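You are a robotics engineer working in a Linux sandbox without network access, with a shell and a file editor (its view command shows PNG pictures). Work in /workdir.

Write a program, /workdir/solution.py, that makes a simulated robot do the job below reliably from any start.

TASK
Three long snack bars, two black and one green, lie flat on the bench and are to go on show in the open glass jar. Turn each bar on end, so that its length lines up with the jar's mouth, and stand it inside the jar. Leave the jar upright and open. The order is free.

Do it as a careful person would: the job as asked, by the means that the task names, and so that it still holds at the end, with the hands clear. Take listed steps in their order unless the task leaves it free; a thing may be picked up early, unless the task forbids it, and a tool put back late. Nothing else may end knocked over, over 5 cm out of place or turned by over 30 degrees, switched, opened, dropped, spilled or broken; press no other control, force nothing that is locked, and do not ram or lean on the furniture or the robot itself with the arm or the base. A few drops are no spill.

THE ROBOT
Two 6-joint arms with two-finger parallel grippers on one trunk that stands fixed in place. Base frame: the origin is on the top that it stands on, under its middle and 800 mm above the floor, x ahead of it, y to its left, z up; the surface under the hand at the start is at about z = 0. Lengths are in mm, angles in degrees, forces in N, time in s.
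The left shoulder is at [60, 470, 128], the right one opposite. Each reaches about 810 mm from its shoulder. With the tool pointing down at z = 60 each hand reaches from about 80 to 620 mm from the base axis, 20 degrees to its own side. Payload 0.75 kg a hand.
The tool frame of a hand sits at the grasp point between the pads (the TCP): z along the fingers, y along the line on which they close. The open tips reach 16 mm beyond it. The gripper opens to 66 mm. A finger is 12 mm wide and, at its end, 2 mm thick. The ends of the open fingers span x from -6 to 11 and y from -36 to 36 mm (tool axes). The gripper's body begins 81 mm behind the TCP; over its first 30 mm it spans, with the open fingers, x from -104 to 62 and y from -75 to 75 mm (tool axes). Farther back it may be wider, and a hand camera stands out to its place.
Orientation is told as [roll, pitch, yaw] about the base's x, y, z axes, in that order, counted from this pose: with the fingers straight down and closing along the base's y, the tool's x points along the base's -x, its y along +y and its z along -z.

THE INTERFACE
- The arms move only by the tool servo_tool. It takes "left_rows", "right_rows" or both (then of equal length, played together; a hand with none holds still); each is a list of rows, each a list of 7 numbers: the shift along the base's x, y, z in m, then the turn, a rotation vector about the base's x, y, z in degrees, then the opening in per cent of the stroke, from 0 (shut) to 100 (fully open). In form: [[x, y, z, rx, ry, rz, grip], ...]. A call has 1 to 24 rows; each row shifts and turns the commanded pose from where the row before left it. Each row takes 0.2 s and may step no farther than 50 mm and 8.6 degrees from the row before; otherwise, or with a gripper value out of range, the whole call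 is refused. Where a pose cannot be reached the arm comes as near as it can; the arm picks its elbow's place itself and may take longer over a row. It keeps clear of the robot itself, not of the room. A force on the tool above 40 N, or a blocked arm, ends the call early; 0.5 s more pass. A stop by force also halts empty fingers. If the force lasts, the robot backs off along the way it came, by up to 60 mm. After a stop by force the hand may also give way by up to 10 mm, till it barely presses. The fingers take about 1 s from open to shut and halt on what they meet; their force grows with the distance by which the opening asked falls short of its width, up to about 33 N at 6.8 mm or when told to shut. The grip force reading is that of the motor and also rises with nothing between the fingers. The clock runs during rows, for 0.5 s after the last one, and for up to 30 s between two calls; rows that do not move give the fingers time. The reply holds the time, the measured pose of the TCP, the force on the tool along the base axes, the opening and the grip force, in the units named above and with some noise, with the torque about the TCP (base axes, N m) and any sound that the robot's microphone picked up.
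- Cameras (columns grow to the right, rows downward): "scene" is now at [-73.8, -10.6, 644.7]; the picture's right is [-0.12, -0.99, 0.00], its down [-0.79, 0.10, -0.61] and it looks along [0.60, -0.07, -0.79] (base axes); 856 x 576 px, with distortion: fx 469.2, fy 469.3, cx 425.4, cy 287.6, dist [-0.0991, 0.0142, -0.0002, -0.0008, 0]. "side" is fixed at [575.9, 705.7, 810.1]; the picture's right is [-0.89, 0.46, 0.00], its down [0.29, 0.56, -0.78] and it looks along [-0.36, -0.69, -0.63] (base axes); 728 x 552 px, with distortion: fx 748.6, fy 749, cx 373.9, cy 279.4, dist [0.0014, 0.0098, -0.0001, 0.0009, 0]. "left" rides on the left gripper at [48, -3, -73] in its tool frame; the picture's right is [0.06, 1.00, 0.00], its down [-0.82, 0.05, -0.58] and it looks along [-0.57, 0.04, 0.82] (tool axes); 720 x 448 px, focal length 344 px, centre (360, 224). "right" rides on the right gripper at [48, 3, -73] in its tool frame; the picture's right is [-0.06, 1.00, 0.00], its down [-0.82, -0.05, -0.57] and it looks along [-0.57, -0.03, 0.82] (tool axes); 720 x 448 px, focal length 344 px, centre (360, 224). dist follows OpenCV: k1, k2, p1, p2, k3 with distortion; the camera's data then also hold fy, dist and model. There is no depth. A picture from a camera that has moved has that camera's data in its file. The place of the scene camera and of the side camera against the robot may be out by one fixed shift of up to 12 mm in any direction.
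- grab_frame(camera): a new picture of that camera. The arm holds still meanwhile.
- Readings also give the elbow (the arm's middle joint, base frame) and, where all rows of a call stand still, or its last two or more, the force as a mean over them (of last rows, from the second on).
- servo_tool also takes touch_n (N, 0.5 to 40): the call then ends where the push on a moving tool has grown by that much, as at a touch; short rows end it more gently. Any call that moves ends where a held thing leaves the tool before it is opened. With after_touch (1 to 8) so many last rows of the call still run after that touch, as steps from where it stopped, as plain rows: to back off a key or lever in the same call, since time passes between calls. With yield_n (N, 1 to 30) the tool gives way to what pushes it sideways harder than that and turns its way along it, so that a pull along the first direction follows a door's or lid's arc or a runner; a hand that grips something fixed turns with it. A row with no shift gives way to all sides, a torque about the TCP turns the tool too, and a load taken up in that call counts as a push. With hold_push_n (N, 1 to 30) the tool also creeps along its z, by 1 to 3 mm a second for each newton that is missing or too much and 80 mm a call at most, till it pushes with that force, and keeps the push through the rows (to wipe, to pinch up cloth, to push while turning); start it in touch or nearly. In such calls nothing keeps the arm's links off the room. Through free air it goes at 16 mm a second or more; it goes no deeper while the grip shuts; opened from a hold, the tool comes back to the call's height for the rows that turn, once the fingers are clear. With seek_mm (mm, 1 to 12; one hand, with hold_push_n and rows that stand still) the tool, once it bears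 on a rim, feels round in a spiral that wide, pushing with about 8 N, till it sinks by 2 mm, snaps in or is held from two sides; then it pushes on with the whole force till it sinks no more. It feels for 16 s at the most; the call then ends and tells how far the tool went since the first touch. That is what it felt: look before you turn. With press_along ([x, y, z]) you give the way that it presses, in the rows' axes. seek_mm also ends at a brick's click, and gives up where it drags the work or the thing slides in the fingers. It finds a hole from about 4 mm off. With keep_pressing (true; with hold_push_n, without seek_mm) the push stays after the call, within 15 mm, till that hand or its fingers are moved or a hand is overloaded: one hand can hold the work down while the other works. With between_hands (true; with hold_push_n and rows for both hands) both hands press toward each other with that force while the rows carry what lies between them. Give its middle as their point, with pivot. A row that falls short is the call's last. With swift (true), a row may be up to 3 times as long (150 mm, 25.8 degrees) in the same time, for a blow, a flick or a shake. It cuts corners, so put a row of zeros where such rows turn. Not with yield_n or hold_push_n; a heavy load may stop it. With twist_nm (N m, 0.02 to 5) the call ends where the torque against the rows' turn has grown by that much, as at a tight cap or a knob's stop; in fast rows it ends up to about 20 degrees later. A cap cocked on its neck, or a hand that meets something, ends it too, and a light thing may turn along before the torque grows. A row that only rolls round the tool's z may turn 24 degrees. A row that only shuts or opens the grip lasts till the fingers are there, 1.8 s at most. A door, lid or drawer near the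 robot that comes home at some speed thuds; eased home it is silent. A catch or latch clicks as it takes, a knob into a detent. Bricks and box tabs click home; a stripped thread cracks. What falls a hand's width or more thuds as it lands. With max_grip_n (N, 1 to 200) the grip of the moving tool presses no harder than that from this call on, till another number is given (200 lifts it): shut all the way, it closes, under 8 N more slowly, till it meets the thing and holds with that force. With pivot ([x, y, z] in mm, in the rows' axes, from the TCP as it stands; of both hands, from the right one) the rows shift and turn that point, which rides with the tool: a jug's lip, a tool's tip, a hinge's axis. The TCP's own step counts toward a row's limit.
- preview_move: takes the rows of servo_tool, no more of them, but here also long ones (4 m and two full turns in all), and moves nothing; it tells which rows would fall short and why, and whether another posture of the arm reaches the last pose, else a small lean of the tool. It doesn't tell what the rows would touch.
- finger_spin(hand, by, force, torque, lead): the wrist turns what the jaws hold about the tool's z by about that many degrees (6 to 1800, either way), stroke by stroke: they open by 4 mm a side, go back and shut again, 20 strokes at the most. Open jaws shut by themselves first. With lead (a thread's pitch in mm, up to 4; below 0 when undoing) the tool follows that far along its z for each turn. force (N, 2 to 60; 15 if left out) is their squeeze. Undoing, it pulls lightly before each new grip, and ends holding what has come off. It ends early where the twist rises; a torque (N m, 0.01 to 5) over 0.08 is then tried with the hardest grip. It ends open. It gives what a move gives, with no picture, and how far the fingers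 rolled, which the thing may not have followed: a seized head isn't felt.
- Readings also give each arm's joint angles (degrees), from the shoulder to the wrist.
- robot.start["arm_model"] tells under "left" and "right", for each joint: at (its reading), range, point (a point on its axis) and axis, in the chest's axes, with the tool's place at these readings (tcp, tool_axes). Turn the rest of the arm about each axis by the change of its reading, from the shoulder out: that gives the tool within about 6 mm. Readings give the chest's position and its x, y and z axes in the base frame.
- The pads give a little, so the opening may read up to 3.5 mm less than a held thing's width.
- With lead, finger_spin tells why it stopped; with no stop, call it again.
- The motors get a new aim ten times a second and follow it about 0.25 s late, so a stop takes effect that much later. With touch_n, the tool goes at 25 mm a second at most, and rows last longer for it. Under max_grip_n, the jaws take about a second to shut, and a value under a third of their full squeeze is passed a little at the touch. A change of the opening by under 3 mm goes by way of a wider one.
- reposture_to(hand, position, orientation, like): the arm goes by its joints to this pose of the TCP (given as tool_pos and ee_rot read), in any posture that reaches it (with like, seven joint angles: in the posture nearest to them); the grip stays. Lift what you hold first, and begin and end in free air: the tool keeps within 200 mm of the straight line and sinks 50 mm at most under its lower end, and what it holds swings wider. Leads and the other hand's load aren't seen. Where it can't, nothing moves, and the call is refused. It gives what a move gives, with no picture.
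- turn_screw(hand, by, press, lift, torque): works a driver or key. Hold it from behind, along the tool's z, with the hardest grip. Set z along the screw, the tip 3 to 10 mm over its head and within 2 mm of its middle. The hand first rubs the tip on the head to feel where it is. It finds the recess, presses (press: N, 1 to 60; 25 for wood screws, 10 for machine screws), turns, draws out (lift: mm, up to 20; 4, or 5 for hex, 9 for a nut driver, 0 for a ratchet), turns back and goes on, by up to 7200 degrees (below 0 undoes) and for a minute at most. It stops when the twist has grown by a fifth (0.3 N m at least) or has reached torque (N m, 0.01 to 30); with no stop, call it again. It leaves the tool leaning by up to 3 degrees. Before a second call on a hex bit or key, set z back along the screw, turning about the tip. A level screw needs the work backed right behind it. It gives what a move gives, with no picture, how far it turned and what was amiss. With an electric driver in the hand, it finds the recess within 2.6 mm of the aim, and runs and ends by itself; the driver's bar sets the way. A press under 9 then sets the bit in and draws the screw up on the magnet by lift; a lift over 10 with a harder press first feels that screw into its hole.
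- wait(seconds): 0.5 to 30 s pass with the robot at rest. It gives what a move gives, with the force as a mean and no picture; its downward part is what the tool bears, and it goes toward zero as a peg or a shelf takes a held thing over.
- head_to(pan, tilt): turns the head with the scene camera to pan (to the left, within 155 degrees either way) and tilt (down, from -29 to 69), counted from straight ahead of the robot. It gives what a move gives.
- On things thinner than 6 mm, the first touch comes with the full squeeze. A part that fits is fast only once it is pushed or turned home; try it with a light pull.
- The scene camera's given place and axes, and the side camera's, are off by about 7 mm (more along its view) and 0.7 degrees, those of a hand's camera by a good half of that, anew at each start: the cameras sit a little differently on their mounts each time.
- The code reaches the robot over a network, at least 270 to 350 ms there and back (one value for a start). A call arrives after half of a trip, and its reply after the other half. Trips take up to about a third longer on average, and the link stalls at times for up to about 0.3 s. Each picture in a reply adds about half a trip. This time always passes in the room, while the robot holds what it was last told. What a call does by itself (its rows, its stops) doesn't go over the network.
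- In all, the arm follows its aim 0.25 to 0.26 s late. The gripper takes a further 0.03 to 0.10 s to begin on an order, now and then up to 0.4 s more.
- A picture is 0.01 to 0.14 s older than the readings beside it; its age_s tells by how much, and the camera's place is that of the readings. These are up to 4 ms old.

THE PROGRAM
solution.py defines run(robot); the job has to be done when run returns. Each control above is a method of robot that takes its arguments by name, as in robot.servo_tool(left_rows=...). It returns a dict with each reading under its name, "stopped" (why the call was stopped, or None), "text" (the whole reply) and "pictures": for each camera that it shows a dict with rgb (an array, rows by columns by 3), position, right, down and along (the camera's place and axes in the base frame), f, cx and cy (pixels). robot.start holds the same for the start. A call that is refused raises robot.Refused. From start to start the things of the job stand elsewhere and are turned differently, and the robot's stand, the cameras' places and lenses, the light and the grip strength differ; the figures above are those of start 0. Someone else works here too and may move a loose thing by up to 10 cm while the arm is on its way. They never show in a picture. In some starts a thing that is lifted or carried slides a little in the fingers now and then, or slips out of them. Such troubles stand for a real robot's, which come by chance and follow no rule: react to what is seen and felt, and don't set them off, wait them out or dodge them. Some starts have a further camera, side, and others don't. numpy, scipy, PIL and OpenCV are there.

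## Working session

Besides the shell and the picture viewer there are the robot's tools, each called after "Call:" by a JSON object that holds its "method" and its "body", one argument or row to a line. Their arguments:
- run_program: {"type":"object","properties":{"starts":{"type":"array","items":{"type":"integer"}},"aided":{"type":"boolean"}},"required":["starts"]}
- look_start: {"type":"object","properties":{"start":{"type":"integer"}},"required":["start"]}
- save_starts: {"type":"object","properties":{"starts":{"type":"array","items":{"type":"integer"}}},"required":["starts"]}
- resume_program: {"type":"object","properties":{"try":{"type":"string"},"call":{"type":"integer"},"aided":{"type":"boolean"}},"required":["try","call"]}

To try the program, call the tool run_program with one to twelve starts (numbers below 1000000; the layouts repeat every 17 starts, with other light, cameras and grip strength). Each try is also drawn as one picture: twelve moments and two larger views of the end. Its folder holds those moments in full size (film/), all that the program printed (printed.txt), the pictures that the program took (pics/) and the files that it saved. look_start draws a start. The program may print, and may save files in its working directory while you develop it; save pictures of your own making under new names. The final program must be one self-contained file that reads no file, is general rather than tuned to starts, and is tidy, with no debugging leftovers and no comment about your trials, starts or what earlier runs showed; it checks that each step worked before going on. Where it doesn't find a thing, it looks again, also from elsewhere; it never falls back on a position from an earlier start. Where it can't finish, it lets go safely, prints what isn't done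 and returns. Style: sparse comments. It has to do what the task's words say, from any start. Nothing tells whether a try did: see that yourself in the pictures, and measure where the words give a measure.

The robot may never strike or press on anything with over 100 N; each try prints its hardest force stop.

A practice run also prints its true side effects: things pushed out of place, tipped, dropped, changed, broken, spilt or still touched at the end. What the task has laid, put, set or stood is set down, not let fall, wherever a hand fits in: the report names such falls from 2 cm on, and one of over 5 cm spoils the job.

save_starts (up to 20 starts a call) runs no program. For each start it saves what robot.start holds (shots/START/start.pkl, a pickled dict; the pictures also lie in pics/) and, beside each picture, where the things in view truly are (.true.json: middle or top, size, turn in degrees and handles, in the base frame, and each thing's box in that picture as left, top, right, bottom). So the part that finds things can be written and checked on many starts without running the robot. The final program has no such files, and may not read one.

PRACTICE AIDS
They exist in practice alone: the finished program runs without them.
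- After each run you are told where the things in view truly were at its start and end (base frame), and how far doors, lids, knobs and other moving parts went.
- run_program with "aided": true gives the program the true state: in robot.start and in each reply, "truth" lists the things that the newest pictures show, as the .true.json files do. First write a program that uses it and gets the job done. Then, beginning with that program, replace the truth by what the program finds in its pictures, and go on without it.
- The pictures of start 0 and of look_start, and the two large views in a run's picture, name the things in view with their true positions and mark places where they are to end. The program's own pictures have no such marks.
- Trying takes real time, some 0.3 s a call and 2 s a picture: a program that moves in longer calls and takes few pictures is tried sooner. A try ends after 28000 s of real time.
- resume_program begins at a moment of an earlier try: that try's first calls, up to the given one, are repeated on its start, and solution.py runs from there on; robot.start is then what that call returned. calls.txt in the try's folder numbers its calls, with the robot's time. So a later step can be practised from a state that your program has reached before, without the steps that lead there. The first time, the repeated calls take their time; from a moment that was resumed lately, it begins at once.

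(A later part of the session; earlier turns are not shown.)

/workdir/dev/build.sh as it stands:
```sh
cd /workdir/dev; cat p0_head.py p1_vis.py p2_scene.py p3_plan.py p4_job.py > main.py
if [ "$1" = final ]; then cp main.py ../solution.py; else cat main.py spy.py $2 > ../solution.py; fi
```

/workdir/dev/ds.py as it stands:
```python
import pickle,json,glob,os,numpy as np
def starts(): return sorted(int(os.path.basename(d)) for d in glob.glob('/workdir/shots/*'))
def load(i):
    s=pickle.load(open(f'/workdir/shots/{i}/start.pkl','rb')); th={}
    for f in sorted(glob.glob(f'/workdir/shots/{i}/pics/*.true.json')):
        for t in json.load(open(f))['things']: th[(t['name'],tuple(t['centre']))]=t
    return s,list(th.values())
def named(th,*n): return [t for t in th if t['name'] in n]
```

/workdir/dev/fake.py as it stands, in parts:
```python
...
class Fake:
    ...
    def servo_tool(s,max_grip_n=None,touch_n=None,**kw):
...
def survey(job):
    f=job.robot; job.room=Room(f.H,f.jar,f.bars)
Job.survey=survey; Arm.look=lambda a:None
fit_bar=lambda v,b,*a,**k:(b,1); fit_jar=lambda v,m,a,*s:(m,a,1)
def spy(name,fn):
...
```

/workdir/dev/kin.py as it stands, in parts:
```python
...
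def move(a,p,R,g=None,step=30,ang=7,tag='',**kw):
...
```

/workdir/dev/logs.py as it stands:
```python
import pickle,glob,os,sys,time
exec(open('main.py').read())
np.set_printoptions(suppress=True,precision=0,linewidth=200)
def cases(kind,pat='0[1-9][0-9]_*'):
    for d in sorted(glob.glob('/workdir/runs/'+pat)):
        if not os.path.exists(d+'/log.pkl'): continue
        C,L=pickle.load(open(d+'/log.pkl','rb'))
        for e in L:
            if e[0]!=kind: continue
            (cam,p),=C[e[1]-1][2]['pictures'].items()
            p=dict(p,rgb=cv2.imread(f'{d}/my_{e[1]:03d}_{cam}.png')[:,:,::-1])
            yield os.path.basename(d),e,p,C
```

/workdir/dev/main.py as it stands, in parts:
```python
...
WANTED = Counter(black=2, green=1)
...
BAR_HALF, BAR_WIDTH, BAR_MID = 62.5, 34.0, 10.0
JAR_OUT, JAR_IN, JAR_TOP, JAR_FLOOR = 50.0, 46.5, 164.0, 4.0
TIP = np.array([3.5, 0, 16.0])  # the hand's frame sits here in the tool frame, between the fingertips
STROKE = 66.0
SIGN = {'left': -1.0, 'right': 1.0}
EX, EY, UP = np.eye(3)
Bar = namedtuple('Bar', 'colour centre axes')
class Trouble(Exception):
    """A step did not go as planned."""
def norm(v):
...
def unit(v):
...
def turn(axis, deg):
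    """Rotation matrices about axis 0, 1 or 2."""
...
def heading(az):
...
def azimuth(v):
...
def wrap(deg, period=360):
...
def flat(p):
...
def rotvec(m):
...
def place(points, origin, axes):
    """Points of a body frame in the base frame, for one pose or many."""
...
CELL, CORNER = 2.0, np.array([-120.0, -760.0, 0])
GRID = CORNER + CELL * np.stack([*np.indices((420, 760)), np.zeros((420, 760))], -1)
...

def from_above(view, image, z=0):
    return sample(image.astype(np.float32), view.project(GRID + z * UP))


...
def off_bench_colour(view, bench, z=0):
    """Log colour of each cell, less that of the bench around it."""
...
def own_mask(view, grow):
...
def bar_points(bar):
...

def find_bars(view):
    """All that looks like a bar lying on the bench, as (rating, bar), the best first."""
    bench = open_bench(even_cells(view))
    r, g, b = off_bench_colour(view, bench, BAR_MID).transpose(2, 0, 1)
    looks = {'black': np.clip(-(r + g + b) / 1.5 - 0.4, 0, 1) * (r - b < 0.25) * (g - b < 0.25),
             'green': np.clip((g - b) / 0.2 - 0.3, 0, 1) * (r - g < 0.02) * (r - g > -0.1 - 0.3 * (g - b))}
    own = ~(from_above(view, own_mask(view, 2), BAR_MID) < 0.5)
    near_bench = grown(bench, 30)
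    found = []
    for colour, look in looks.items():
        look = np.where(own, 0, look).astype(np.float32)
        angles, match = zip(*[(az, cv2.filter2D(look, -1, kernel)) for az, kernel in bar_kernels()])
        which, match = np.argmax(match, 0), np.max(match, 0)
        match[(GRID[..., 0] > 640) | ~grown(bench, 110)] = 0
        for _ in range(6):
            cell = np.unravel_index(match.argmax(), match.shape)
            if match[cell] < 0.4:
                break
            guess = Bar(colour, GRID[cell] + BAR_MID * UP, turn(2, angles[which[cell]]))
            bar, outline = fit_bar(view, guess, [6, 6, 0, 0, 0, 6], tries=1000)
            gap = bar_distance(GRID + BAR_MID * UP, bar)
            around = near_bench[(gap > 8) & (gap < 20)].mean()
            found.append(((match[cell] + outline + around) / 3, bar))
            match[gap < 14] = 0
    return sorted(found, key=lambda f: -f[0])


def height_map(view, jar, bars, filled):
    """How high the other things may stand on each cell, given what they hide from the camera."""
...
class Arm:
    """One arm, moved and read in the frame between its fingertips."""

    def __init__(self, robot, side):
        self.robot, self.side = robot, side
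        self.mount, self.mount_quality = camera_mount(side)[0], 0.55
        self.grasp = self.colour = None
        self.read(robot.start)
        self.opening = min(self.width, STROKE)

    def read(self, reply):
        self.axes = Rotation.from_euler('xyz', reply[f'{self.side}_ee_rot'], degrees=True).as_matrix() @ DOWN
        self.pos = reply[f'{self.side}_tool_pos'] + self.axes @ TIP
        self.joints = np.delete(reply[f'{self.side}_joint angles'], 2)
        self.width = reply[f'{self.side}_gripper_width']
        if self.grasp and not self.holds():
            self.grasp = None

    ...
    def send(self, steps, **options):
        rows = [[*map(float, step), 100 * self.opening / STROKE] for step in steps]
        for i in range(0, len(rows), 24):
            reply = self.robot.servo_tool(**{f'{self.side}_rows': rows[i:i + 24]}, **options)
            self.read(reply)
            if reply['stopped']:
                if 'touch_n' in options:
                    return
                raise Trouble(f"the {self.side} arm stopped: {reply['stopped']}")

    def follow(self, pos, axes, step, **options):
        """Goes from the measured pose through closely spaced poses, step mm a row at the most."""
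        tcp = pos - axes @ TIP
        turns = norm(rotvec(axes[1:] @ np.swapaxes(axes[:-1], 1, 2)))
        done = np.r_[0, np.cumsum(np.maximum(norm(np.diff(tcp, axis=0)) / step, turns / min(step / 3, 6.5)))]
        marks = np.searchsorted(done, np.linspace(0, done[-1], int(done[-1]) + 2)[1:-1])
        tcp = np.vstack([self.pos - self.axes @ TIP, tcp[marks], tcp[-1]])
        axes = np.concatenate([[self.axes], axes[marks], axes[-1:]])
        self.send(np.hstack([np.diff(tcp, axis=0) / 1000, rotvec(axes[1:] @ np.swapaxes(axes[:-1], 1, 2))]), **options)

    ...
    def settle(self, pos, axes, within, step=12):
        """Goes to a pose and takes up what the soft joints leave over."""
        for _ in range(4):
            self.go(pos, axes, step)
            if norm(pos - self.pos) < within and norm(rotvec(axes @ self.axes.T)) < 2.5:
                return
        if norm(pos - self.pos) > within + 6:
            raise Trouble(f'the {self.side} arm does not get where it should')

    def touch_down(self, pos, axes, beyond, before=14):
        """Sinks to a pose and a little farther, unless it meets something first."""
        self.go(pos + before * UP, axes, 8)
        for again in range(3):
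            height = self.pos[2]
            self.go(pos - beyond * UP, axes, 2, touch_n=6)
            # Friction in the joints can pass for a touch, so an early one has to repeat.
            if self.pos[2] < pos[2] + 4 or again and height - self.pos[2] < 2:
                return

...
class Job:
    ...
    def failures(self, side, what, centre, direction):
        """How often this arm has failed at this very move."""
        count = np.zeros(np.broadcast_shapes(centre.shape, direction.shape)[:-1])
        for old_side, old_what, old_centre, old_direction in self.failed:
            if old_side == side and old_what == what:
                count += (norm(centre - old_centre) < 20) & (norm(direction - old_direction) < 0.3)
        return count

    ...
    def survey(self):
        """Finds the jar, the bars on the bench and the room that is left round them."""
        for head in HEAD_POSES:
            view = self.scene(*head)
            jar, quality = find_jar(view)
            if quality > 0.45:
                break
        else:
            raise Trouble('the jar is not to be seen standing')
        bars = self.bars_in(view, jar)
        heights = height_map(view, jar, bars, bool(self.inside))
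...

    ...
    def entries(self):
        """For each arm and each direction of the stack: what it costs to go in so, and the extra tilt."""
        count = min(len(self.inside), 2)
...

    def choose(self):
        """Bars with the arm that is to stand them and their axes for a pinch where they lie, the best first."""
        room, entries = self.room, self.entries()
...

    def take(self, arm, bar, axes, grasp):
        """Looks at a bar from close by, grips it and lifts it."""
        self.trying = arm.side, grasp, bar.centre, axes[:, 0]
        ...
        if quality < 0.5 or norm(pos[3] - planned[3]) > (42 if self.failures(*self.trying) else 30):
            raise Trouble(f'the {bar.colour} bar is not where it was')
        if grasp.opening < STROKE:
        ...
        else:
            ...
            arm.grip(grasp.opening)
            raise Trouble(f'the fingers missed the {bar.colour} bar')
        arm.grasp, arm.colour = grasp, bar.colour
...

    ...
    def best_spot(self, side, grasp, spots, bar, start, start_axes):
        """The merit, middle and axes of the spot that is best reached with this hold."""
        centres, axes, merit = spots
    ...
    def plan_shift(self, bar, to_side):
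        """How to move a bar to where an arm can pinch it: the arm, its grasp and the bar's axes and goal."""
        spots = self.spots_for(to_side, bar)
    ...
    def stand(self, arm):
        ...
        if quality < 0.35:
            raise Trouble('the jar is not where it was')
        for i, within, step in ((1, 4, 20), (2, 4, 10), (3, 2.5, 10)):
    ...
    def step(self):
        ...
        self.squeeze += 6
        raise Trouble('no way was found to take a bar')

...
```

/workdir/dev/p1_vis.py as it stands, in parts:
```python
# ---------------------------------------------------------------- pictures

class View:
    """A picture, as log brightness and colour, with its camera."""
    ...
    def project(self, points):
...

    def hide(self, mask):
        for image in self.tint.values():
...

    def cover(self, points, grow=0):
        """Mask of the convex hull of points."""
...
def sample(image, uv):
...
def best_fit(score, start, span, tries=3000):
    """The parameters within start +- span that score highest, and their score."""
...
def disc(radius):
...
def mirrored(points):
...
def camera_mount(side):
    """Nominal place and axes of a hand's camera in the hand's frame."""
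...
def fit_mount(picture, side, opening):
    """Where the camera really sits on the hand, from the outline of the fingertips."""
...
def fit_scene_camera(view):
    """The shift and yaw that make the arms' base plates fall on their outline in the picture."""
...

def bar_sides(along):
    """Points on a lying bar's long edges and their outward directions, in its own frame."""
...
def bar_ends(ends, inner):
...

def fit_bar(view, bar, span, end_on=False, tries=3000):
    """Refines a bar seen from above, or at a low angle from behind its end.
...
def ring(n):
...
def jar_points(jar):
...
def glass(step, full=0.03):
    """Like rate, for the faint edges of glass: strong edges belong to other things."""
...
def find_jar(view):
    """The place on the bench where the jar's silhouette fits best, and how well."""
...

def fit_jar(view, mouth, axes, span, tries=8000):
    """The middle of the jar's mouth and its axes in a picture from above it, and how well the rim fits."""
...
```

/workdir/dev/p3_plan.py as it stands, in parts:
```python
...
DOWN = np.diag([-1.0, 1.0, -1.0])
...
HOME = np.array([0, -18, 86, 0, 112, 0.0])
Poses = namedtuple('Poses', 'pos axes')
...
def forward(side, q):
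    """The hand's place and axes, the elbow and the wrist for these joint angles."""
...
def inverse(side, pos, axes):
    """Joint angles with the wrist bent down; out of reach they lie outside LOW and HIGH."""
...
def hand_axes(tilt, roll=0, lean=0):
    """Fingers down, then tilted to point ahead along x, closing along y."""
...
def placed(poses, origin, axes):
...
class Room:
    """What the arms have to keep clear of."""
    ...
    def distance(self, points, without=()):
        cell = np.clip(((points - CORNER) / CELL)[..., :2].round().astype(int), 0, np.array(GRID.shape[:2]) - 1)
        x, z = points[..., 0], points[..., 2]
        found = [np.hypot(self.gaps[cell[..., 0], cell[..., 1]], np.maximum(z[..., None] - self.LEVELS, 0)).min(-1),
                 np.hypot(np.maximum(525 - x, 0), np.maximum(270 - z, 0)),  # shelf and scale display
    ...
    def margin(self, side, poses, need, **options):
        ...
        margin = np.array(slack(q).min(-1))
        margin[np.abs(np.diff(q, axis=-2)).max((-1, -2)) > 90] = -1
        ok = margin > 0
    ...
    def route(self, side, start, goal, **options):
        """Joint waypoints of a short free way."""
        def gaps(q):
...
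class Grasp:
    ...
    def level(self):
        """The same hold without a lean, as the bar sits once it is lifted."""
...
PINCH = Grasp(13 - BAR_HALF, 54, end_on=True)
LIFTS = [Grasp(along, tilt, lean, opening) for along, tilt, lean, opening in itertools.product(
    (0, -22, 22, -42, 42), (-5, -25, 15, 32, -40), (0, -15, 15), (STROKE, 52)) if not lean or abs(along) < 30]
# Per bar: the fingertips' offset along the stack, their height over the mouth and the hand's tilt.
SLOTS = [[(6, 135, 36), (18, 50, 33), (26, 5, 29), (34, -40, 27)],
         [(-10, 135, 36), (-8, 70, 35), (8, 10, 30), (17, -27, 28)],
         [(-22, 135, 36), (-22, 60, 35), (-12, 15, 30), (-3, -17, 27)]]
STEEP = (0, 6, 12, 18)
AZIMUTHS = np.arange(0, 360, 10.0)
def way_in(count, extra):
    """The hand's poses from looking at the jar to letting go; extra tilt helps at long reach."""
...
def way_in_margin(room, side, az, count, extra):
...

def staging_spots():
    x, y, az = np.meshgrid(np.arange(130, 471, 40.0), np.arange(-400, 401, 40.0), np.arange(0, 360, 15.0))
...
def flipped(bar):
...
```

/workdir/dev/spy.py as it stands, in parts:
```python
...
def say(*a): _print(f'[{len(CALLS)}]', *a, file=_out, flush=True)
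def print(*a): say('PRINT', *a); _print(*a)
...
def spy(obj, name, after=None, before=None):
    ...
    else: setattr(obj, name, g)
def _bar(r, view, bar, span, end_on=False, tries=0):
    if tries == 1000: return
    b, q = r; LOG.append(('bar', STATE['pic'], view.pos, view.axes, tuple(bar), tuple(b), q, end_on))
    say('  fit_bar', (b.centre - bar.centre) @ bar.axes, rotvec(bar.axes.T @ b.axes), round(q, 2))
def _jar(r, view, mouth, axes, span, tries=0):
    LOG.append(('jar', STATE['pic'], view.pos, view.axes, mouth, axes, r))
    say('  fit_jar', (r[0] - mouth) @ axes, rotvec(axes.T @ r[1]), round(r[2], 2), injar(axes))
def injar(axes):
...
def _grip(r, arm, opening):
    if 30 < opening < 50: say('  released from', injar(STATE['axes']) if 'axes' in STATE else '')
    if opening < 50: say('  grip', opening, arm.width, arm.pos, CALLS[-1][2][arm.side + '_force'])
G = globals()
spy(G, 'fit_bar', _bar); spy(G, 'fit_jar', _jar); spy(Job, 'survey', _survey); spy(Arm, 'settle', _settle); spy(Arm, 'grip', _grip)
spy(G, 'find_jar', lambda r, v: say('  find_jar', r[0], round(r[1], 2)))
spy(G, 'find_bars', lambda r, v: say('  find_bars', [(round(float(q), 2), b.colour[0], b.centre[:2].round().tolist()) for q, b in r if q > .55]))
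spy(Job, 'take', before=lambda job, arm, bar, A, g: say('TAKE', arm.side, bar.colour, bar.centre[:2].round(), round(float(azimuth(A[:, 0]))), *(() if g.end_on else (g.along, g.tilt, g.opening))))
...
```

View /workdir/pics/z.png

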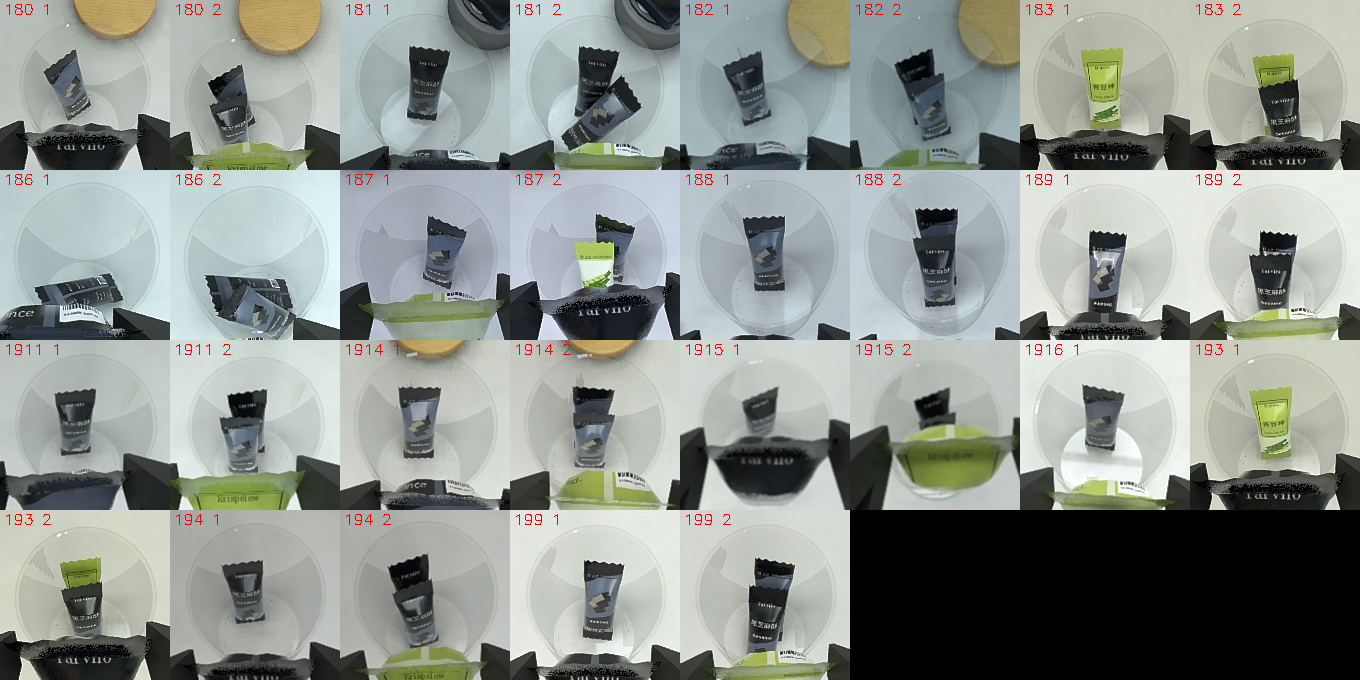

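```bash
cd /workdir/dev && cp -r /workdir/dev /tmp/dev_bak_019 2>/dev/null; python3 - <<'E'
def sub(f,a,b):
    s=open(f).read(); assert s.count(a)==1,(f,a,s.count(a)); open(f,'w').write(s.replace(a,b))
def between(f,a,b,new):
    s=open(f).read(); i=s.index(a); j=s.index(b,i) if b else len(s); open(f,'w').write(s[:i]+new+s[j:])
# ---- vision
between('p1_vis.py','    def hide(self, mask):','    def cover(','')
between('p1_vis.py','def fit_bar(','    pivot = ','''def belly_sides():
    """Like bar_sides, for a bar that has come to rest on its narrow side."""
    along = np.linspace(-40, 40, 17)
    points = np.stack([along, np.interp(np.abs(along), [30, 44], [11.5, 5]), 0 * along], 1)
    return mirrored(points), mirrored(np.tile(EY, (len(along), 1)))


# Outlines, as parts with their weights.
FROM_ABOVE = [(0.7, bar_sides(np.linspace(-59, 59, 16))), (0.3, bar_ends([-1, 1], 3))]
FROM_BEHIND = [(0.45, bar_sides(np.linspace(-40, 25, 10))), (0.45, bar_sides(np.linspace(-61.5, -44, 10))),
               (0.1, bar_ends([-1], 10))]
ON_EDGE = [(1.0, belly_sides())]


def fit_bar(view, bar, span, parts, tries):
    """A bar's pose and how well it fits; span is for the shifts along and turns about its own x, y and z."""
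    end_on = parts is FROM_BEHIND
''')
between('p1_vis.py','def fit_jar(',None,'''def fit_rim(view, mouth, axes, span, tries=8000):
    """The middle of the jar's mouth in a picture from above it, and how well the rim fits."""
    outward = ring(60) @ axes.T

    def score(x, reach, full):
        outer = view.step(view.dark, x[:, None] + (JAR_OUT - 0.3) * outward, outward, reach)
        inner = view.step(view.dark, x[:, None] + JAR_IN * outward, outward, reach[:1])
        return 0.7 * glass(outer, full) + 0.3 * glass(inner, full)
    mouth, quality = best_fit(lambda x: score(x, (1.2, 2.5), 0.03), mouth, span, tries)
    return best_fit(lambda x: score(x, (1.0,), 0.05), mouth, [4, 4, 7], 2000)[0], quality


def fit_lean(view, mouth):
    """How far the jar seems to lean, which is the arm's own error, and how well its floor fits."""
    def lean(x):
        return turn(0, x[..., 0]) @ turn(1, x[..., 1])

    def score(x):
        points = place(JAR_IN * ring(60) - (JAR_TOP - JAR_FLOOR) * UP, mouth, lean(x))
        return glass(-view.step(view.dark, points, ring(60)), 0.05)
    x, quality = best_fit(score, [0, 0], [8, 8])
    return lean(x), quality


def contents(view, mouth, axes):
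    """The share of the jar's mouth that shows each colour, from above it."""
    inner = view.cover(place(0.9 * JAR_IN * ring(24), mouth, axes))
    r, g, b = (view.rgb[inner] - np.median(view.rgb[inner], 0)).T
    return {colour: (look > 0.5).mean() for colour, look in bar_looks(r, g, b).items()}


''')
sub('p1_vis.py','def bar_sides(along):','''def bar_looks(r, g, b):
    """How much a log colour, less that of the background, is like each kind of bar."""
    return {'black': np.clip(-(r + g + b) / 1.5 - 0.4, 0, 1) * (r - b < 0.25) * (g - b < 0.25),
            'green': np.clip((g - b) / 0.2 - 0.3, 0, 1) * (r - g < 0.02) * (r - g > -0.1 - 0.3 * (g - b))}


def bar_sides(along):''')
between('p2_scene.py',"    r, g, b = off_bench_colour(view, bench, BAR_MID)","    own = ~(","    looks = bar_looks(*off_bench_colour(view, bench, BAR_MID).transpose(2, 0, 1))\n")
sub('p2_scene.py','def find_bars(view):','def find_bars(view, hidden):')
sub('p2_scene.py','own_mask(view, 2), BAR_MID)','own_mask(view, 2) | hidden, BAR_MID)')
sub('p2_scene.py','[6, 6, 0, 0, 0, 6], tries=1000)','[6, 6, 0, 0, 0, 6], FROM_ABOVE, 1000)')
sub('p2_scene.py','def from_above(','''def cell_of(points):
    cell = np.clip(((points - CORNER) / CELL)[..., :2].round().astype(int), 0, np.array(GRID.shape[:2]) - 1)
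    return cell[..., 0], cell[..., 1]


def from_above(''')
sub('p3_plan.py','''        cell = np.clip(((points - CORNER) / CELL)[..., :2].round().astype(int), 0, np.array(GRID.shape[:2]) - 1)
''','')
sub('p3_plan.py','self.gaps[cell[..., 0], cell[..., 1]]','self.gaps[cell_of(points)]')
sub('p3_plan.py','(34, -40, 27)','(34, -40, 28)'); sub('p3_plan.py','(17, -27, 28)','(17, -27, 29)')
sub('p3_plan.py','def staging_spots():','''def overview():
    """The hand's pose for a look at the bench round the origin."""
    axes = hand_axes(-15)
    return Poses(-(camera_mount('left')[0] * (1, 0, 1) + 340 * turn(1, -22) @ UP)[None] @ axes.T, axes[None])


def staging_spots():''')
sub('p3_plan.py',"margin[np.abs(np.diff(q, axis=-2)).max((-1, -2)) > 90] = -1","margin[np.abs(np.diff(q, axis=-2)).max((-1, -2), initial=0) > 90] = -1")
E
cat > p4_job.py <<'E'
# ---------------------------------------------------------------- moving

class Arm:
    """One arm, moved and read in the frame between its fingertips."""

    def __init__(self, robot, side):
        self.robot, self.side = robot, side
        self.mount, self.mount_quality = camera_mount(side)[0], 0.55
        self.lean = None  # how an upright thing seems to lean when this arm is over the jar
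        self.grasp = self.bar = None
        self.read(robot.start)
        self.opening = min(self.width, STROKE)

    def read(self, reply):
        self.axes = Rotation.from_euler('xyz', reply[f'{self.side}_ee_rot'], degrees=True).as_matrix() @ DOWN
        self.pos = reply[f'{self.side}_tool_pos'] + self.axes @ TIP
        self.joints = np.delete(reply[f'{self.side}_joint angles'], 2)
        self.width = reply[f'{self.side}_gripper_width']
        if self.grasp and not self.holds(self.grasp):
            self.grasp = None

    def holds(self, grasp):
        return self.opening == 0 and (BAR_WIDTH - 6 if grasp.end_on else BAR_MID) < self.width < BAR_WIDTH + 6

    def check_hold(self):
        if not self.grasp:
            raise Trouble(f'the {self.bar.colour} bar has slipped out')

    def send(self, steps, **options):
        rows = [[*map(float, step), 100 * self.opening / STROKE] for step in steps]
        for i in range(0, len(rows), 24):
            reply = self.robot.servo_tool(**{f'{self.side}_rows': rows[i:i + 24]}, **options)
            self.read(reply)
            if reply['stopped']:
                if 'touch_n' in options:
                    return
                raise Trouble(f"the {self.side} arm stopped: {reply['stopped']}")

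    def follow(self, pos, axes, step, **options):
        """Goes from the measured pose through closely spaced poses, step mm a row at the most."""
        tcp = pos - axes @ TIP
        turns = norm(rotvec(axes[1:] @ np.swapaxes(axes[:-1], 1, 2)))
        done = np.r_[0, np.cumsum(np.maximum(norm(np.diff(tcp, axis=0)) / step, turns / min(step / 3, 6.5)))]
        marks = np.searchsorted(done, np.linspace(0, done[-1], int(done[-1]) + 2)[1:-1])
        tcp = np.vstack([self.pos - self.axes @ TIP, tcp[marks], tcp[-1]])
        axes = np.concatenate([[self.axes], axes[marks], axes[-1:]])
        self.send(np.hstack([np.diff(tcp, axis=0) / 1000, rotvec(axes[1:] @ np.swapaxes(axes[:-1], 1, 2))]), **options)

    def go(self, pos, axes=None, step=25, **options):
        t = np.linspace(0, 1, 400)[:, None]
        spin = np.zeros(3) if axes is None else rotvec(axes @ self.axes.T)
        self.follow(self.pos + t * (pos - self.pos),
                    Rotation.from_rotvec(t * spin, degrees=True).as_matrix() @ self.axes, step, **options)

    def settle(self, pos, axes, within, step=12):
        """Goes to a pose and takes up what the soft joints leave over."""
        for _ in range(4):
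            self.go(pos, axes, step)
            if norm(pos - self.pos) < within and norm(rotvec(axes @ self.axes.T)) < 2.5:
                return
        if norm(pos - self.pos) > within + 6:
            raise Trouble(f'the {self.side} arm does not get where it should')

    def touch_down(self, pos, axes, beyond, before=14):
        """Sinks to a pose and a little farther, unless it meets something first."""
        self.go(pos + before * UP, axes, 8)
        for again in range(3):
            height = self.pos[2]
            self.go(pos - beyond * UP, axes, 2, touch_n=6)
            # Friction in the joints can pass for a touch, so an early one has to repeat.
            if self.pos[2] < pos[2] + 4 or again and height - self.pos[2] < 2:
                return

    def travel(self, room, goal):
        load = self.grasp and self.grasp.load
        way = room.route(self.side, self.joints, goal, opening=self.width, load=load)
        q = np.concatenate([np.linspace(a, b, 400) for a, b in zip(way, way[1:])])
        self.follow(*forward(self.side, q)[:2], 36)

    def grip(self, opening):
        self.opening = opening
        self.send([np.zeros(6)], max_grip_n=18)

    def look(self):
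        picture = self.robot.grab_frame(camera=self.side)['pictures'][self.side]
        if self.width > 60:
            mount, quality = fit_mount(picture, self.side, self.width)
            if quality > self.mount_quality:
                self.mount, self.mount_quality = mount, quality
        return View(picture, self.pos + self.axes @ self.mount, camera_mount(self.side)[1] @ self.axes.T)

    def fingers_in(self, view):
        """Mask of the fingers in a picture of this hand's camera."""
        finger = np.array([[x * (6 + 0.4 * depth), self.width / 2 + y * (2 + 0.6 * depth), -depth]
                           for x in (-1, 1) for y in (0, 1) for depth in (0, 65)])
        return np.any([view.cover(place(finger * (1, s, 1), self.pos, self.axes), 8) for s in (-1, 1)], 0)


# ---------------------------------------------------------------- the job

HEAD_POSES = [(0, 62), (-25, 55), (25, 55)]
ROUNDS = 20


class Job:
    def __init__(self, robot):
        self.robot = robot
        self.arms = {side: Arm(robot, side) for side in SIGN}
        self.room = Room(np.where((GRID[..., 0] > 520) | (np.abs(GRID[..., 1]) > 640), 450, 170))
        self.heights = self.stack = self.head = self.eye = self.trying = None
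        self.scene_fix = np.zeros(4)
        self.inside, self.failed = [], []
        self.shares = Counter()  # what the jar last showed of each colour
        self.upright = False
        self.squeeze = 0  # how far the hand may reach into the margin round low things

    def missing(self):
        return list((WANTED - Counter(self.inside)).elements())

    def holder(self):
        return next((arm for arm in self.arms.values() if arm.grasp), None)

    def failures(self, side, what, centre, direction):
        """How often this arm has failed at this very move."""
        count = np.zeros(np.broadcast_shapes(centre.shape, direction.shape)[:-1])
        for old_side, old_what, old_centre, old_direction in self.failed:
            if old_side == side and old_what == what:
                count += (norm(centre - old_centre) < 20) & (norm(direction - old_direction) < 0.3)
        return count

    def park(self):
        for arm in self.arms.values():
            over_jar = self.room.jar is not None and norm(flat(arm.pos - self.room.jar)) < JAR_OUT
            height = JAR_TOP + 135 if over_jar else 130
            if arm.pos[2] < height - 20:
                arm.go(flat(arm.pos) + height * UP, step=20)
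            if np.abs(arm.joints - HOME).max() > 12:
                arm.travel(self.room, HOME)

    # ------------------------------------------------------------ looking

    def scene(self, pan, tilt):
        if (pan, tilt) != self.head:
            self.robot.head_to(pan=pan, tilt=tilt)
            self.head = pan, tilt
        view = View(self.robot.grab_frame(camera='scene')['pictures']['scene'])
        fix, quality = fit_scene_camera(view)
        if quality > 0.6:
            self.scene_fix = fix
        view.pos, view.axes = view.pos + self.scene_fix[:3], view.axes @ turn(2, self.scene_fix[3]).T
        self.eye = view.pos
        return view

    def bars_in(self, view, jar, hidden=False):
        """The bars on the bench; a poor likeness will do for a missing one where the bench was bare."""
        glassy = view.cover(jar_points(jar), 3).astype(np.float32)
        bars = []
        for rating, bar in find_bars(view, hidden):
            if self.inside and sample(glassy, view.project(bar_points(bar))).mean() > 0.6:
                continue
            lacking = self.missing().count(bar.colour) > [other.colour for other in bars].count(bar.colour)
            new = self.heights is not None and not self.heights[cell_of(bar.centre)]
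            if rating > 0.7 or rating > 0.5 and lacking and new:
                bars.append(bar)
        return bars

    def survey(self):
        """Finds the jar, the bars on the bench and the room that is left round them."""
        for head in HEAD_POSES:
            view = self.scene(*head)
            jar, quality = find_jar(view)
            self.upright = quality > 0.45
            if self.upright:
                break
        else:
            raise Trouble('the jar is not to be seen standing')
        bars = self.bars_in(view, jar)
        heights = height_map(view, jar, bars, bool(self.inside))
        if self.heights is None:
            self.heights = heights
        heights = np.maximum(heights, self.heights)
        shrunk = ndimage.grey_erosion(heights, footprint=disc(self.squeeze / CELL))
        self.room = Room(np.where(heights > 75, heights, shrunk), jar, bars)

    def search(self):
        """Looks for bars with the head turned, then with the hands: behind the jar and all over the bench."""
        room = self.room
        for head in HEAD_POSES[1:]:
            room.bars = self.bars_in(self.scene(*head), room.jar)
            if room.bars:
                return
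        targets = [(x, y, 0) for y in (150, -150, 420, -420) for x in (230, 430)]
        for target in np.array([room.jar + 130 * unit(flat(room.jar - self.eye)), *targets]):
            poses = placed(overview(), target, turn(2, AZIMUTHS))
            merit = np.array([np.minimum(room.margin(side, poses, 25), 10) for side in SIGN])
            if merit.max() < 0:
                continue
            j, k = np.unravel_index((merit - np.abs(wrap(AZIMUTHS)) / 50 - 99 * (merit < 0)).argmax(), merit.shape)
            arm = list(self.arms.values())[j]
            arm.grip(STROKE)
            arm.travel(room, inverse(arm.side, poses.pos[k, 0], poses.axes[k, 0]))
            view = arm.look()
            room.bars = self.bars_in(view, room.jar, arm.fingers_in(view))
            self.park()
            if room.bars:
                return

    # ------------------------------------------------------------ choosing

    def entries(self):
        """For each arm and each direction of the stack: what it costs to go in so, and the extra tilt."""
        count = min(len(self.inside), 2)
        costs = {}
        for side in SIGN:
            margin = np.array([np.min([way_in_margin(self.room, side, AZIMUTHS, k, extra) for k in range(count, 3)], 0)
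                               for extra in STEEP])
            cost = np.where(margin > 0, np.array(STEEP)[:, None] / 3 + np.maximum(12 - margin, 0) / 2, np.inf)
            cost += 20 * self.failures(side, 'stand', self.room.jar, heading(AZIMUTHS))
            if self.inside:
                cost += (wrap(AZIMUTHS - self.stack) / 5) ** 2
            costs[side] = cost.min(0), np.take(STEEP, cost.argmin(0))
        return costs

    def choose(self):
        """Bars with the arm that is to stand them and their axes for a pinch where they lie, the best first."""
        room, entries = self.room, self.entries()
        pinches, cost = {}, np.zeros((len(room.bars), 2, len(AZIMUTHS)))
        for (i, bar), (j, side) in itertools.product(enumerate(room.bars), enumerate(SIGN)):
            axes = flipped(bar)
            margin = PINCH.margin(room, side, bar.centre, axes, bar)
            failures = self.failures(side, PINCH, bar.centre, axes[..., 0])
            price = np.where((margin > 0) & (failures < 2), np.maximum(8 - margin, 0) + 10 * failures, np.inf)
            pinches[i, j] = axes[price.argmin()] if price.min() < 20 else None
            cost[i, j] = entries[side][0] + min(price.min(), 20)
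        if not self.inside:
            self.stack = AZIMUTHS[cost.min(1).sum(0).argmin()]
            cost += (wrap(AZIMUTHS - self.stack) / 5) ** 2
        cost = cost.min(2)
        order = sorted(np.ndindex(cost.shape), key=lambda ij: cost[ij])
        return [(room.bars[i], list(SIGN)[j], pinches[i, j]) for i, j in order if np.isfinite(cost[i, j])]

    def spots_for(self, side, bar):
        """Free places in plain view from which this arm can pinch a bar, and how good they are."""
        centres, axes = staging_spots()
        body = place(np.outer(np.linspace(-55, 55, 5), EX), centres, axes)
        gap = self.room.distance(body, [bar]).min(-1) - 40
        sight = np.min([self.room.distance(body + t * (self.eye - body), [bar]) for t in (0.1, 0.17, 0.24)], (0, -1))
        free = (gap > 0) & (sight > 10) & (self.failures(side, PINCH, centres, axes[..., 0]) == 0)
        centres, axes = centres[free], axes[free]
        margin = np.minimum(np.minimum(PINCH.margin(self.room, side, centres, axes, bar), gap[free]), 25)
        good = margin > min(8, margin.max(initial=0) / 2)
        return centres[good], axes[good], margin[good]

    def best_spot(self, side, grasp, spots, bar, start, start_axes):
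        """The merit, middle and axes of the spot that is best reached with this hold."""
        centres, axes, merit = spots
        if not len(centres):
            return None
        centres, axes, merit = np.tile(centres, (2, 1)), np.concatenate([axes, axes @ turn(2, 180)]), np.tile(merit, 2)
        margin = grasp.level().margin(self.room, side, centres, axes, bar)
        spin = np.abs(wrap(azimuth(axes[..., 0]) - azimuth(start_axes[:, 0])))
        merit = merit + np.minimum(margin, 15) - norm(centres - start) / 25 - spin / 30
        merit[(margin < 2) | (self.failures(side, 'lay', centres, axes[..., 0]) > 0)] = -np.inf
        k = merit.argmax()
        return (merit[k], centres[k], axes[k]) if np.isfinite(merit[k]) else None

    def plan_shift(self, bar, to_side):
        """How to move a bar to where an arm can pinch it: the arm, its grasp and the bar's axes and goal."""
        spots = self.spots_for(to_side, bar)
        plans = []
        for side in SIGN:
            grasps = []
            for grasp in LIFTS:
                for axes, margin in zip(flipped(bar), grasp.margin(self.room, side, bar.centre, flipped(bar), bar)):
                    if margin > 0 and not self.failures(side, grasp, bar.centre, axes[:, 0]):
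                        grasps.append((1.5 * min(margin, 12) - grasp.cost, grasp, axes))
            for merit, grasp, axes in sorted(grasps, key=lambda g: -g[0])[:4]:
                spot = self.best_spot(side, grasp, spots, bar, bar.centre, axes)
                if spot:
                    plans.append((merit + spot[0], side, grasp, axes, spot[1:]))
        return max(plans, key=lambda plan: plan[0])[1:] if plans else None

    # ------------------------------------------------------------ handling

    def sight_bar(self, arm, bar, end_on):
        """Where the hand's camera has the bar, and how well it fits."""
        view = arm.look()
        seen, quality = fit_bar(view, bar, [46, 46, 28, 8, 9, 13], FROM_BEHIND if end_on else FROM_ABOVE, 60000)
        if end_on:
            return seen, quality
        if quality < 0.5:
            seen, quality = fit_bar(view, bar._replace(centre=bar.centre + 7 * UP), [40, 40, 8, 0, 0, 20], ON_EDGE, 20000)
            seen = seen._replace(centre=seen.centre - 7 * UP)
        return seen._replace(axes=turn(2, azimuth(seen.axes[:, 0]))), quality

    def take(self, arm, bar, axes, grasp):
        """Looks at a bar from close by, grips it and lifts it."""
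        self.trying = arm.side, grasp, bar.centre, axes[:, 0]
        planned, hand = placed(grasp.poses, bar.centre, axes)
        arm.bar = bar._replace(axes=axes)
        arm.grip(STROKE)
        arm.travel(self.room, inverse(arm.side, planned[0], hand[0]))
        arm.settle(planned[1], hand[1], 8, 20)
        seen, quality = self.sight_bar(arm, arm.bar, grasp.end_on)
        pos, hand = placed(grasp.poses, seen.centre, seen.axes)
        # An offset that shows a second time is the arm's own error.
        if quality < 0.5 or norm(pos[3] - planned[3]) > (42 if self.failures(*self.trying) else 30):
            raise Trouble(f'the {bar.colour} bar is not where it was')
        if grasp.opening < STROKE:
            arm.grip(grasp.opening)
        arm.settle(pos[2], hand[2], 4)
        if grasp.end_on:
            seen, quality = fit_bar(arm.look(), seen, [9, 9, 7, 4, 5, 5], FROM_BEHIND, 8000)
            if quality < 0.5:
                raise Trouble(f'the {bar.colour} bar is not where it was')
            arm.settle(placed(grasp.poses, seen.centre, seen.axes).pos[3], hand[3], 2.5, 8)
        else:
            arm.touch_down(pos[3], hand[3], 8)
        arm.grip(0)
        if not arm.holds(grasp):
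            arm.go(arm.pos + 14 * UP)
            arm.grip(grasp.opening)
            raise Trouble(f'the fingers missed the {bar.colour} bar')
        arm.grasp = grasp
        self.room.bars = [other for other in self.room.bars if other is not bar]
        arm.go(arm.pos + 110 * UP, step=20)
        arm.check_hold()

    def lay(self, arm, centre, axes):
        """Sets the held bar down; one that stands on its edge is then tipped flat with a finger."""
        self.trying = arm.side, 'lay', centre, axes[:, 0]
        grasp = arm.grasp.level()
        pos, hand = placed(grasp.poses, centre, axes)
        arm.travel(self.room, inverse(arm.side, pos[3] + 110 * UP, hand[3]))
        arm.settle(pos[3] + 50 * UP, hand[3], 6, 20)
        arm.touch_down(pos[3], hand[3], 14, 28)
        on_edge = arm.width < BAR_WIDTH - 6
        arm.grip(46 if on_edge else 56)
        if on_edge:
            pushes = np.outer([-40, 40], axes[:, 1])
            margin = grasp.margin(self.room, arm.side, centre + pushes, np.array([axes] * 2), None)
            start = arm.pos + 14 * UP
            arm.settle(start, hand[3], 3)
            arm.settle(start + pushes[margin.argmax()], hand[3], 6, 5)
        arm.go(arm.pos + 120 * UP)

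    def put_down(self, arm):
        """Lays the held bar where it can be taken anew, or else back where it was."""
        entries = self.entries()
        for side in sorted(SIGN, key=lambda side: entries[side][0].min()):
            spot = self.best_spot(arm.side, arm.grasp, self.spots_for(side, None), None, arm.bar.centre, arm.bar.axes)
            if spot:
                return self.lay(arm, *spot[1:])
        self.lay(arm, arm.bar.centre, arm.bar.axes)

    def sight_jar(self, arm, az):
        """Where the hand's camera has the jar's mouth, and the jar's axes."""
        view, axes = arm.look(), turn(2, az)
        mouth, quality = fit_rim(view, self.room.jar + JAR_TOP * UP, axes, [34, 34, 28], 40000)
        if quality < 0.35:
            raise Trouble('the jar is not where it was')
        if arm.lean is None:
            lean, quality = fit_lean(view, mouth)
            if quality < (0.35 if self.inside else 0.15):
                return mouth, axes
            arm.lean = lean
        return mouth, arm.lean @ axes

    def stand(self, arm):
        """Lowers the pinched bar into the jar, lets go and sees that it is in."""
        cost, extra = self.entries()[arm.side]
        k = (cost + (wrap(AZIMUTHS - self.stack) / 5) ** 2).argmin()
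        if not np.isfinite(cost[k]):
            return self.put_down(arm)
        self.trying = arm.side, 'stand', self.room.jar, heading(AZIMUTHS[k])
        way = way_in(min(len(self.inside), 2), extra[k])
        pos, hand = placed(way, self.room.jar + JAR_TOP * UP, turn(2, AZIMUTHS[k]))
        arm.travel(self.room, inverse(arm.side, pos[0], hand[0]))
        arm.settle(pos[0], hand[0], 10, 20)
        mouth, axes = self.sight_jar(arm, AZIMUTHS[k])
        try:
            for i, within, step in ((1, 4, 20), (2, 4, 10), (3, 2.5, 10)):
                pos, hand = placed(way, mouth, axes)
                arm.settle(pos[i], hand[i], within, step)
                mouth, quality = fit_rim(arm.look(), mouth, axes, [8, 8, 8])
                if quality < 0.25:
                    raise Trouble('the jar is not where it was')
            pos, hand = placed(way, mouth, axes)
            arm.go(0.4 * pos[3] + 0.6 * pos[4], hand[4], 8)
            arm.go(pos[4], hand[4], 5)
        except Trouble as trouble:
            if arm.grasp:
                raise
            print(trouble)
        # After a slip, only a gain in its colour shows that the bar has come down inside.
        colour = arm.bar.colour
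        least = 0.02 + (0 if arm.grasp else self.shares[colour])
        arm.grip(BAR_WIDTH + 5)
        for i, step in ((3, 10), (1, 25)):
            if arm.pos[2] < pos[i][2]:
                arm.go(pos[i], hand[i], step)
        arm.opening = STROKE
        arm.go(pos[0], hand[0])
        view = arm.look()
        self.shares = contents(view, fit_rim(view, mouth, axes, [15, 15, 15])[0], axes)
        if self.shares[colour] < least:
            raise Trouble(f'the {colour} bar is not to be seen in the jar')
        self.inside.append(colour)

    def fetch(self):
        """Stands a bar in the jar, or moves one to where it can be pinched."""
        for bar, side, axes in self.choose():
            if axes is not None:
                self.take(self.arms[side], bar, axes, PINCH)
                return self.stand(self.arms[side])
            plan = self.plan_shift(bar, side)
            if plan:
                side, grasp, axes, spot = plan
                self.take(self.arms[side], bar, axes, grasp)
                return self.lay(self.arms[side], *spot)
        self.squeeze += 6
        raise Trouble('no way was found to take a bar')

    def step(self):
        """Takes stock and makes the next move; returns True when none is left."""
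        self.park()
        self.survey()
        arm = self.holder()
        if arm:
            return self.stand(arm) if arm.grasp is PINCH else self.put_down(arm)
        if self.missing() and not self.room.bars:
            self.search()
        if not self.room.bars or self.squeeze > 12:
            return True
        return self.fetch()

    def leave(self):
        """Puts back what is still held and clears the hands away."""
        arm = self.holder()
        if arm:
            self.lay(arm, arm.bar.centre, arm.bar.axes)
        self.park()
        return True

    def repeat(self, move, rounds):
        for _ in range(rounds):
            self.trying = None
            try:
                if move():
                    return
            except (Trouble, self.robot.Refused) as trouble:
                print(trouble)
                if self.trying:
                    self.failed.append(self.trying)


def run(robot):
    job = Job(robot)
    job.repeat(job.step, ROUNDS)
    job.repeat(job.leave, 3)
    if job.missing():
        print('Not done: these bars are not in the jar:', ', '.join(job.missing()))
    if not job.upright:
        print('Not done: the jar was not seen standing upright.')
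E
python3 - <<'E'
def sub(f,a,b):
    s=open(f).read(); assert s.count(a)==1,(f,a,s.count(a)); open(f,'w').write(s.replace(a,b))
f='/workdir/dev/spy.py'
sub(f,"def _bar(r, view, bar, span, end_on=False, tries=0):\n    if tries == 1000: return\n","def _bar(r, view, bar, span, parts, tries=0):\n    if tries == 1000: return\n    end_on = parts is FROM_BEHIND\n")
sub(f,"round(q, 2))\ndef _jar","round(q, 2), 'EDGE' if parts is ON_EDGE else '')\ndef _jar")
sub(f,"mouth, axes, r))\n    say('  fit_jar', (r[0] - mouth) @ axes, rotvec(axes.T @ r[1]), round(r[2], 2), injar(axes))","mouth, axes, (r[0], axes, r[1])))\n    say('  fit_jar', (r[0] - mouth) @ axes, round(r[1], 2), injar(axes))")
sub(f,"spy(G, 'fit_jar', _jar)","spy(G, 'fit_rim', _jar); spy(G, 'fit_lean', lambda r, *a: say('  lean', rotvec(r[0]), round(r[1], 2))); spy(G, 'contents', lambda r, *a: say('  contents', {k: round(float(v), 3) for k, v in r.items()}))")
sub(f,"spy(G, 'find_bars', lambda r, v:","spy(G, 'find_bars', lambda r, v, h:")
sub(f,"if q > .55]","if q > .45]")
sub(f,"    if 30 < opening < 50: say('  released from'","    if 30 < opening < 42: say('  released from'")
f='/workdir/dev/fake.py'
sub(f,"f=job.robot; job.room=Room(f.H,f.jar,f.bars)","f=job.robot; job.room=Room(f.H,f.jar,f.bars); job.eye=np.array([-74,0,645.]); job.upright=True")
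sub(f,"fit_jar=lambda v,m,a,*s:(m,a,1)","fit_rim=lambda v,m,a,*s:(m,1); fit_lean=lambda *a:(np.eye(3),1); contents=lambda *a:dict(black=.2,green=.2)")
E
sh build.sh && python3 fake.py 0 1 2 5 7 8 10 12 13 16
```

```text
0 OK 697 19 r:b(0,-5,66) >[ 210. -120.]@-45 r:b S0 r:b(0,-5,66) >[ 370. -280.]@-45 r:b S0 l:g(0,-5,66) >[130. 160.]@-60 r:g S0
1 OK 559 10 l:b S220 r:b(0,-5,66) >[ 290. -120.]@75 l:b S220 l:g(22,-25,52) >[290. 200.]@0 l:g S220
2 OK 638 16 r:b S10 r:b(0,-5,66) >[ 370. -280.]@135 r:b S10 l:g(0,-5,66) >[130. 160.]@-60 r:g S10
5 OK 559 13 LIMIT[ 56.  15.  41.   1. 122.  54.] l:g S220 r:b(0,15,66) >[370.   0.]@75 l:b S220 r:b(0,-5,66) >[370. -40.]@90 l:b S220
7 OK 505 9 r:b S0 r:g S0 r:b(0,-5,66) >[ 330. -200.]@-15 r:b S0
8 OK 615 13 r:b S0 r:b(0,-5,66) >[ 130. -240.]@-30 r:b S0 l:g(0,-5,66) >[250.   0.]@30 r:g S0
10 OK 555 11 l:b S250 l:g(0,-5,66) >[410. 400.]@60 l:g S250 l:b(0,-5,66) >[170.  80.]@30 l:b S250
12 OK 538 7 r:g S0 r:b S0 r:b(0,-5,66) >[ 330. -280.]@150 r:b S0
13 OK 688 13 r:g S0 r:b(0,-5,66) >[250. -40.]@-150 r:b S0 r:b(0,-40,66) >[370.   0.]@180 r:b S0
16 OK 491 9 l:b S270 l:g S270 l:b(0,-5,66) >[410. 120.]@-165 l:b S270
```

```bash
cd /workdir/dev && cat > v_edge.py <<'E'
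from logs import *
ims=[]
for name,e,p,C in cases('bar',sys.argv[1]):
    _,n,pos,axes,g,b,q,end_on=e; g=Bar(*g)
    if end_on or n<int(sys.argv[2]) or len(ims)>=14: continue
    v=View(p,pos,axes)
    b,q2=fit_bar(v,g._replace(centre=g.centre+7*UP),[40,40,8,0,0,20],ON_EDGE,20000)
    im=p['rgb'][:,:,::-1].copy()
    for u in v.project(place(belly_sides()[0],b.centre,b.axes)): cv2.circle(im,tuple(u.round().astype(int).tolist()),1,(0,0,255),-1)
    c=np.clip(v.project(b.centre).round().astype(int),(100,150),(620,298)); im=im[c[1]-150:c[1]+150,c[0]-100:c[0]+100].copy()
    cv2.putText(im,f'{n} flat {q:.2f} edge {q2:.2f}',(3,14),0,.45,(0,0,255),1); cv2.putText(im,f'{b.centre} {azimuth(b.axes[:,0])%180:.0f}',(3,290),0,.45,(0,0,255),1); ims.append(im)
while len(ims)%7: ims.append(ims[0]*0)
cv2.imwrite('/workdir/pics/z.png',np.vstack([np.hstack(ims[k:k+7]) for k in range(0,len(ims),7)]))
E
python3 v_edge.py 019_start16 60
```

```text
(no output)
```

View /workdir/pics/z.png

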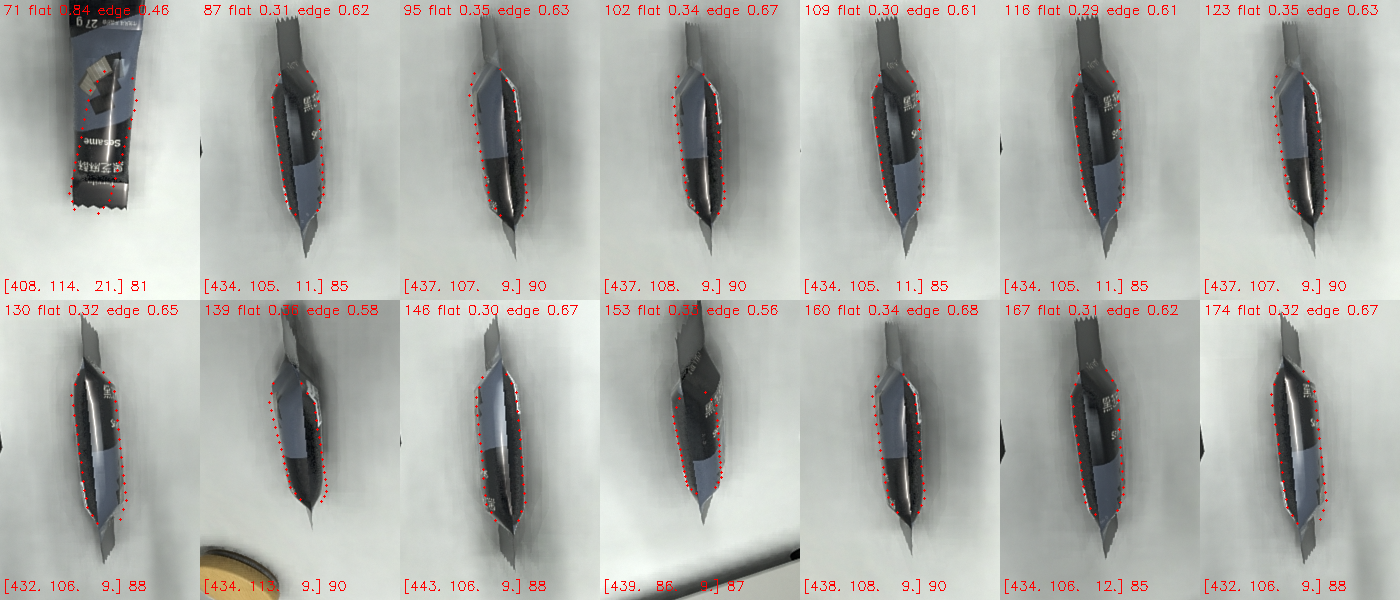

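```bash
cd /workdir/dev && sed -i 's/\[30, 44\], \[11.5, 5\]/[30, 44], [10.4, 4]/; s/\[40, 40, 8, 0, 0, 20\]/[40, 40, 12, 0, 0, 20]/' p4_job.py p1_vis.py && cat > e_res2.py <<'E'
_init = Job.__init__
def _i(job, robot):
    _init(job, robot); job.inside = ['black', 'green']; job.stack = 270.0
Job.__init__ = _i
E
sh build.sh x e_res2.py; sed -n 78,84p ../runs/019_start16/calls.txt | cut -c1-150
```

```text
78 204.6 s servo_tool
79 206.7 s servo_tool
80 209.4 s servo_tool
81 210.7 s servo_tool
82 215.8 s servo_tool
83 216.2 s grab_frame
84 234.5 s servo_tool
```

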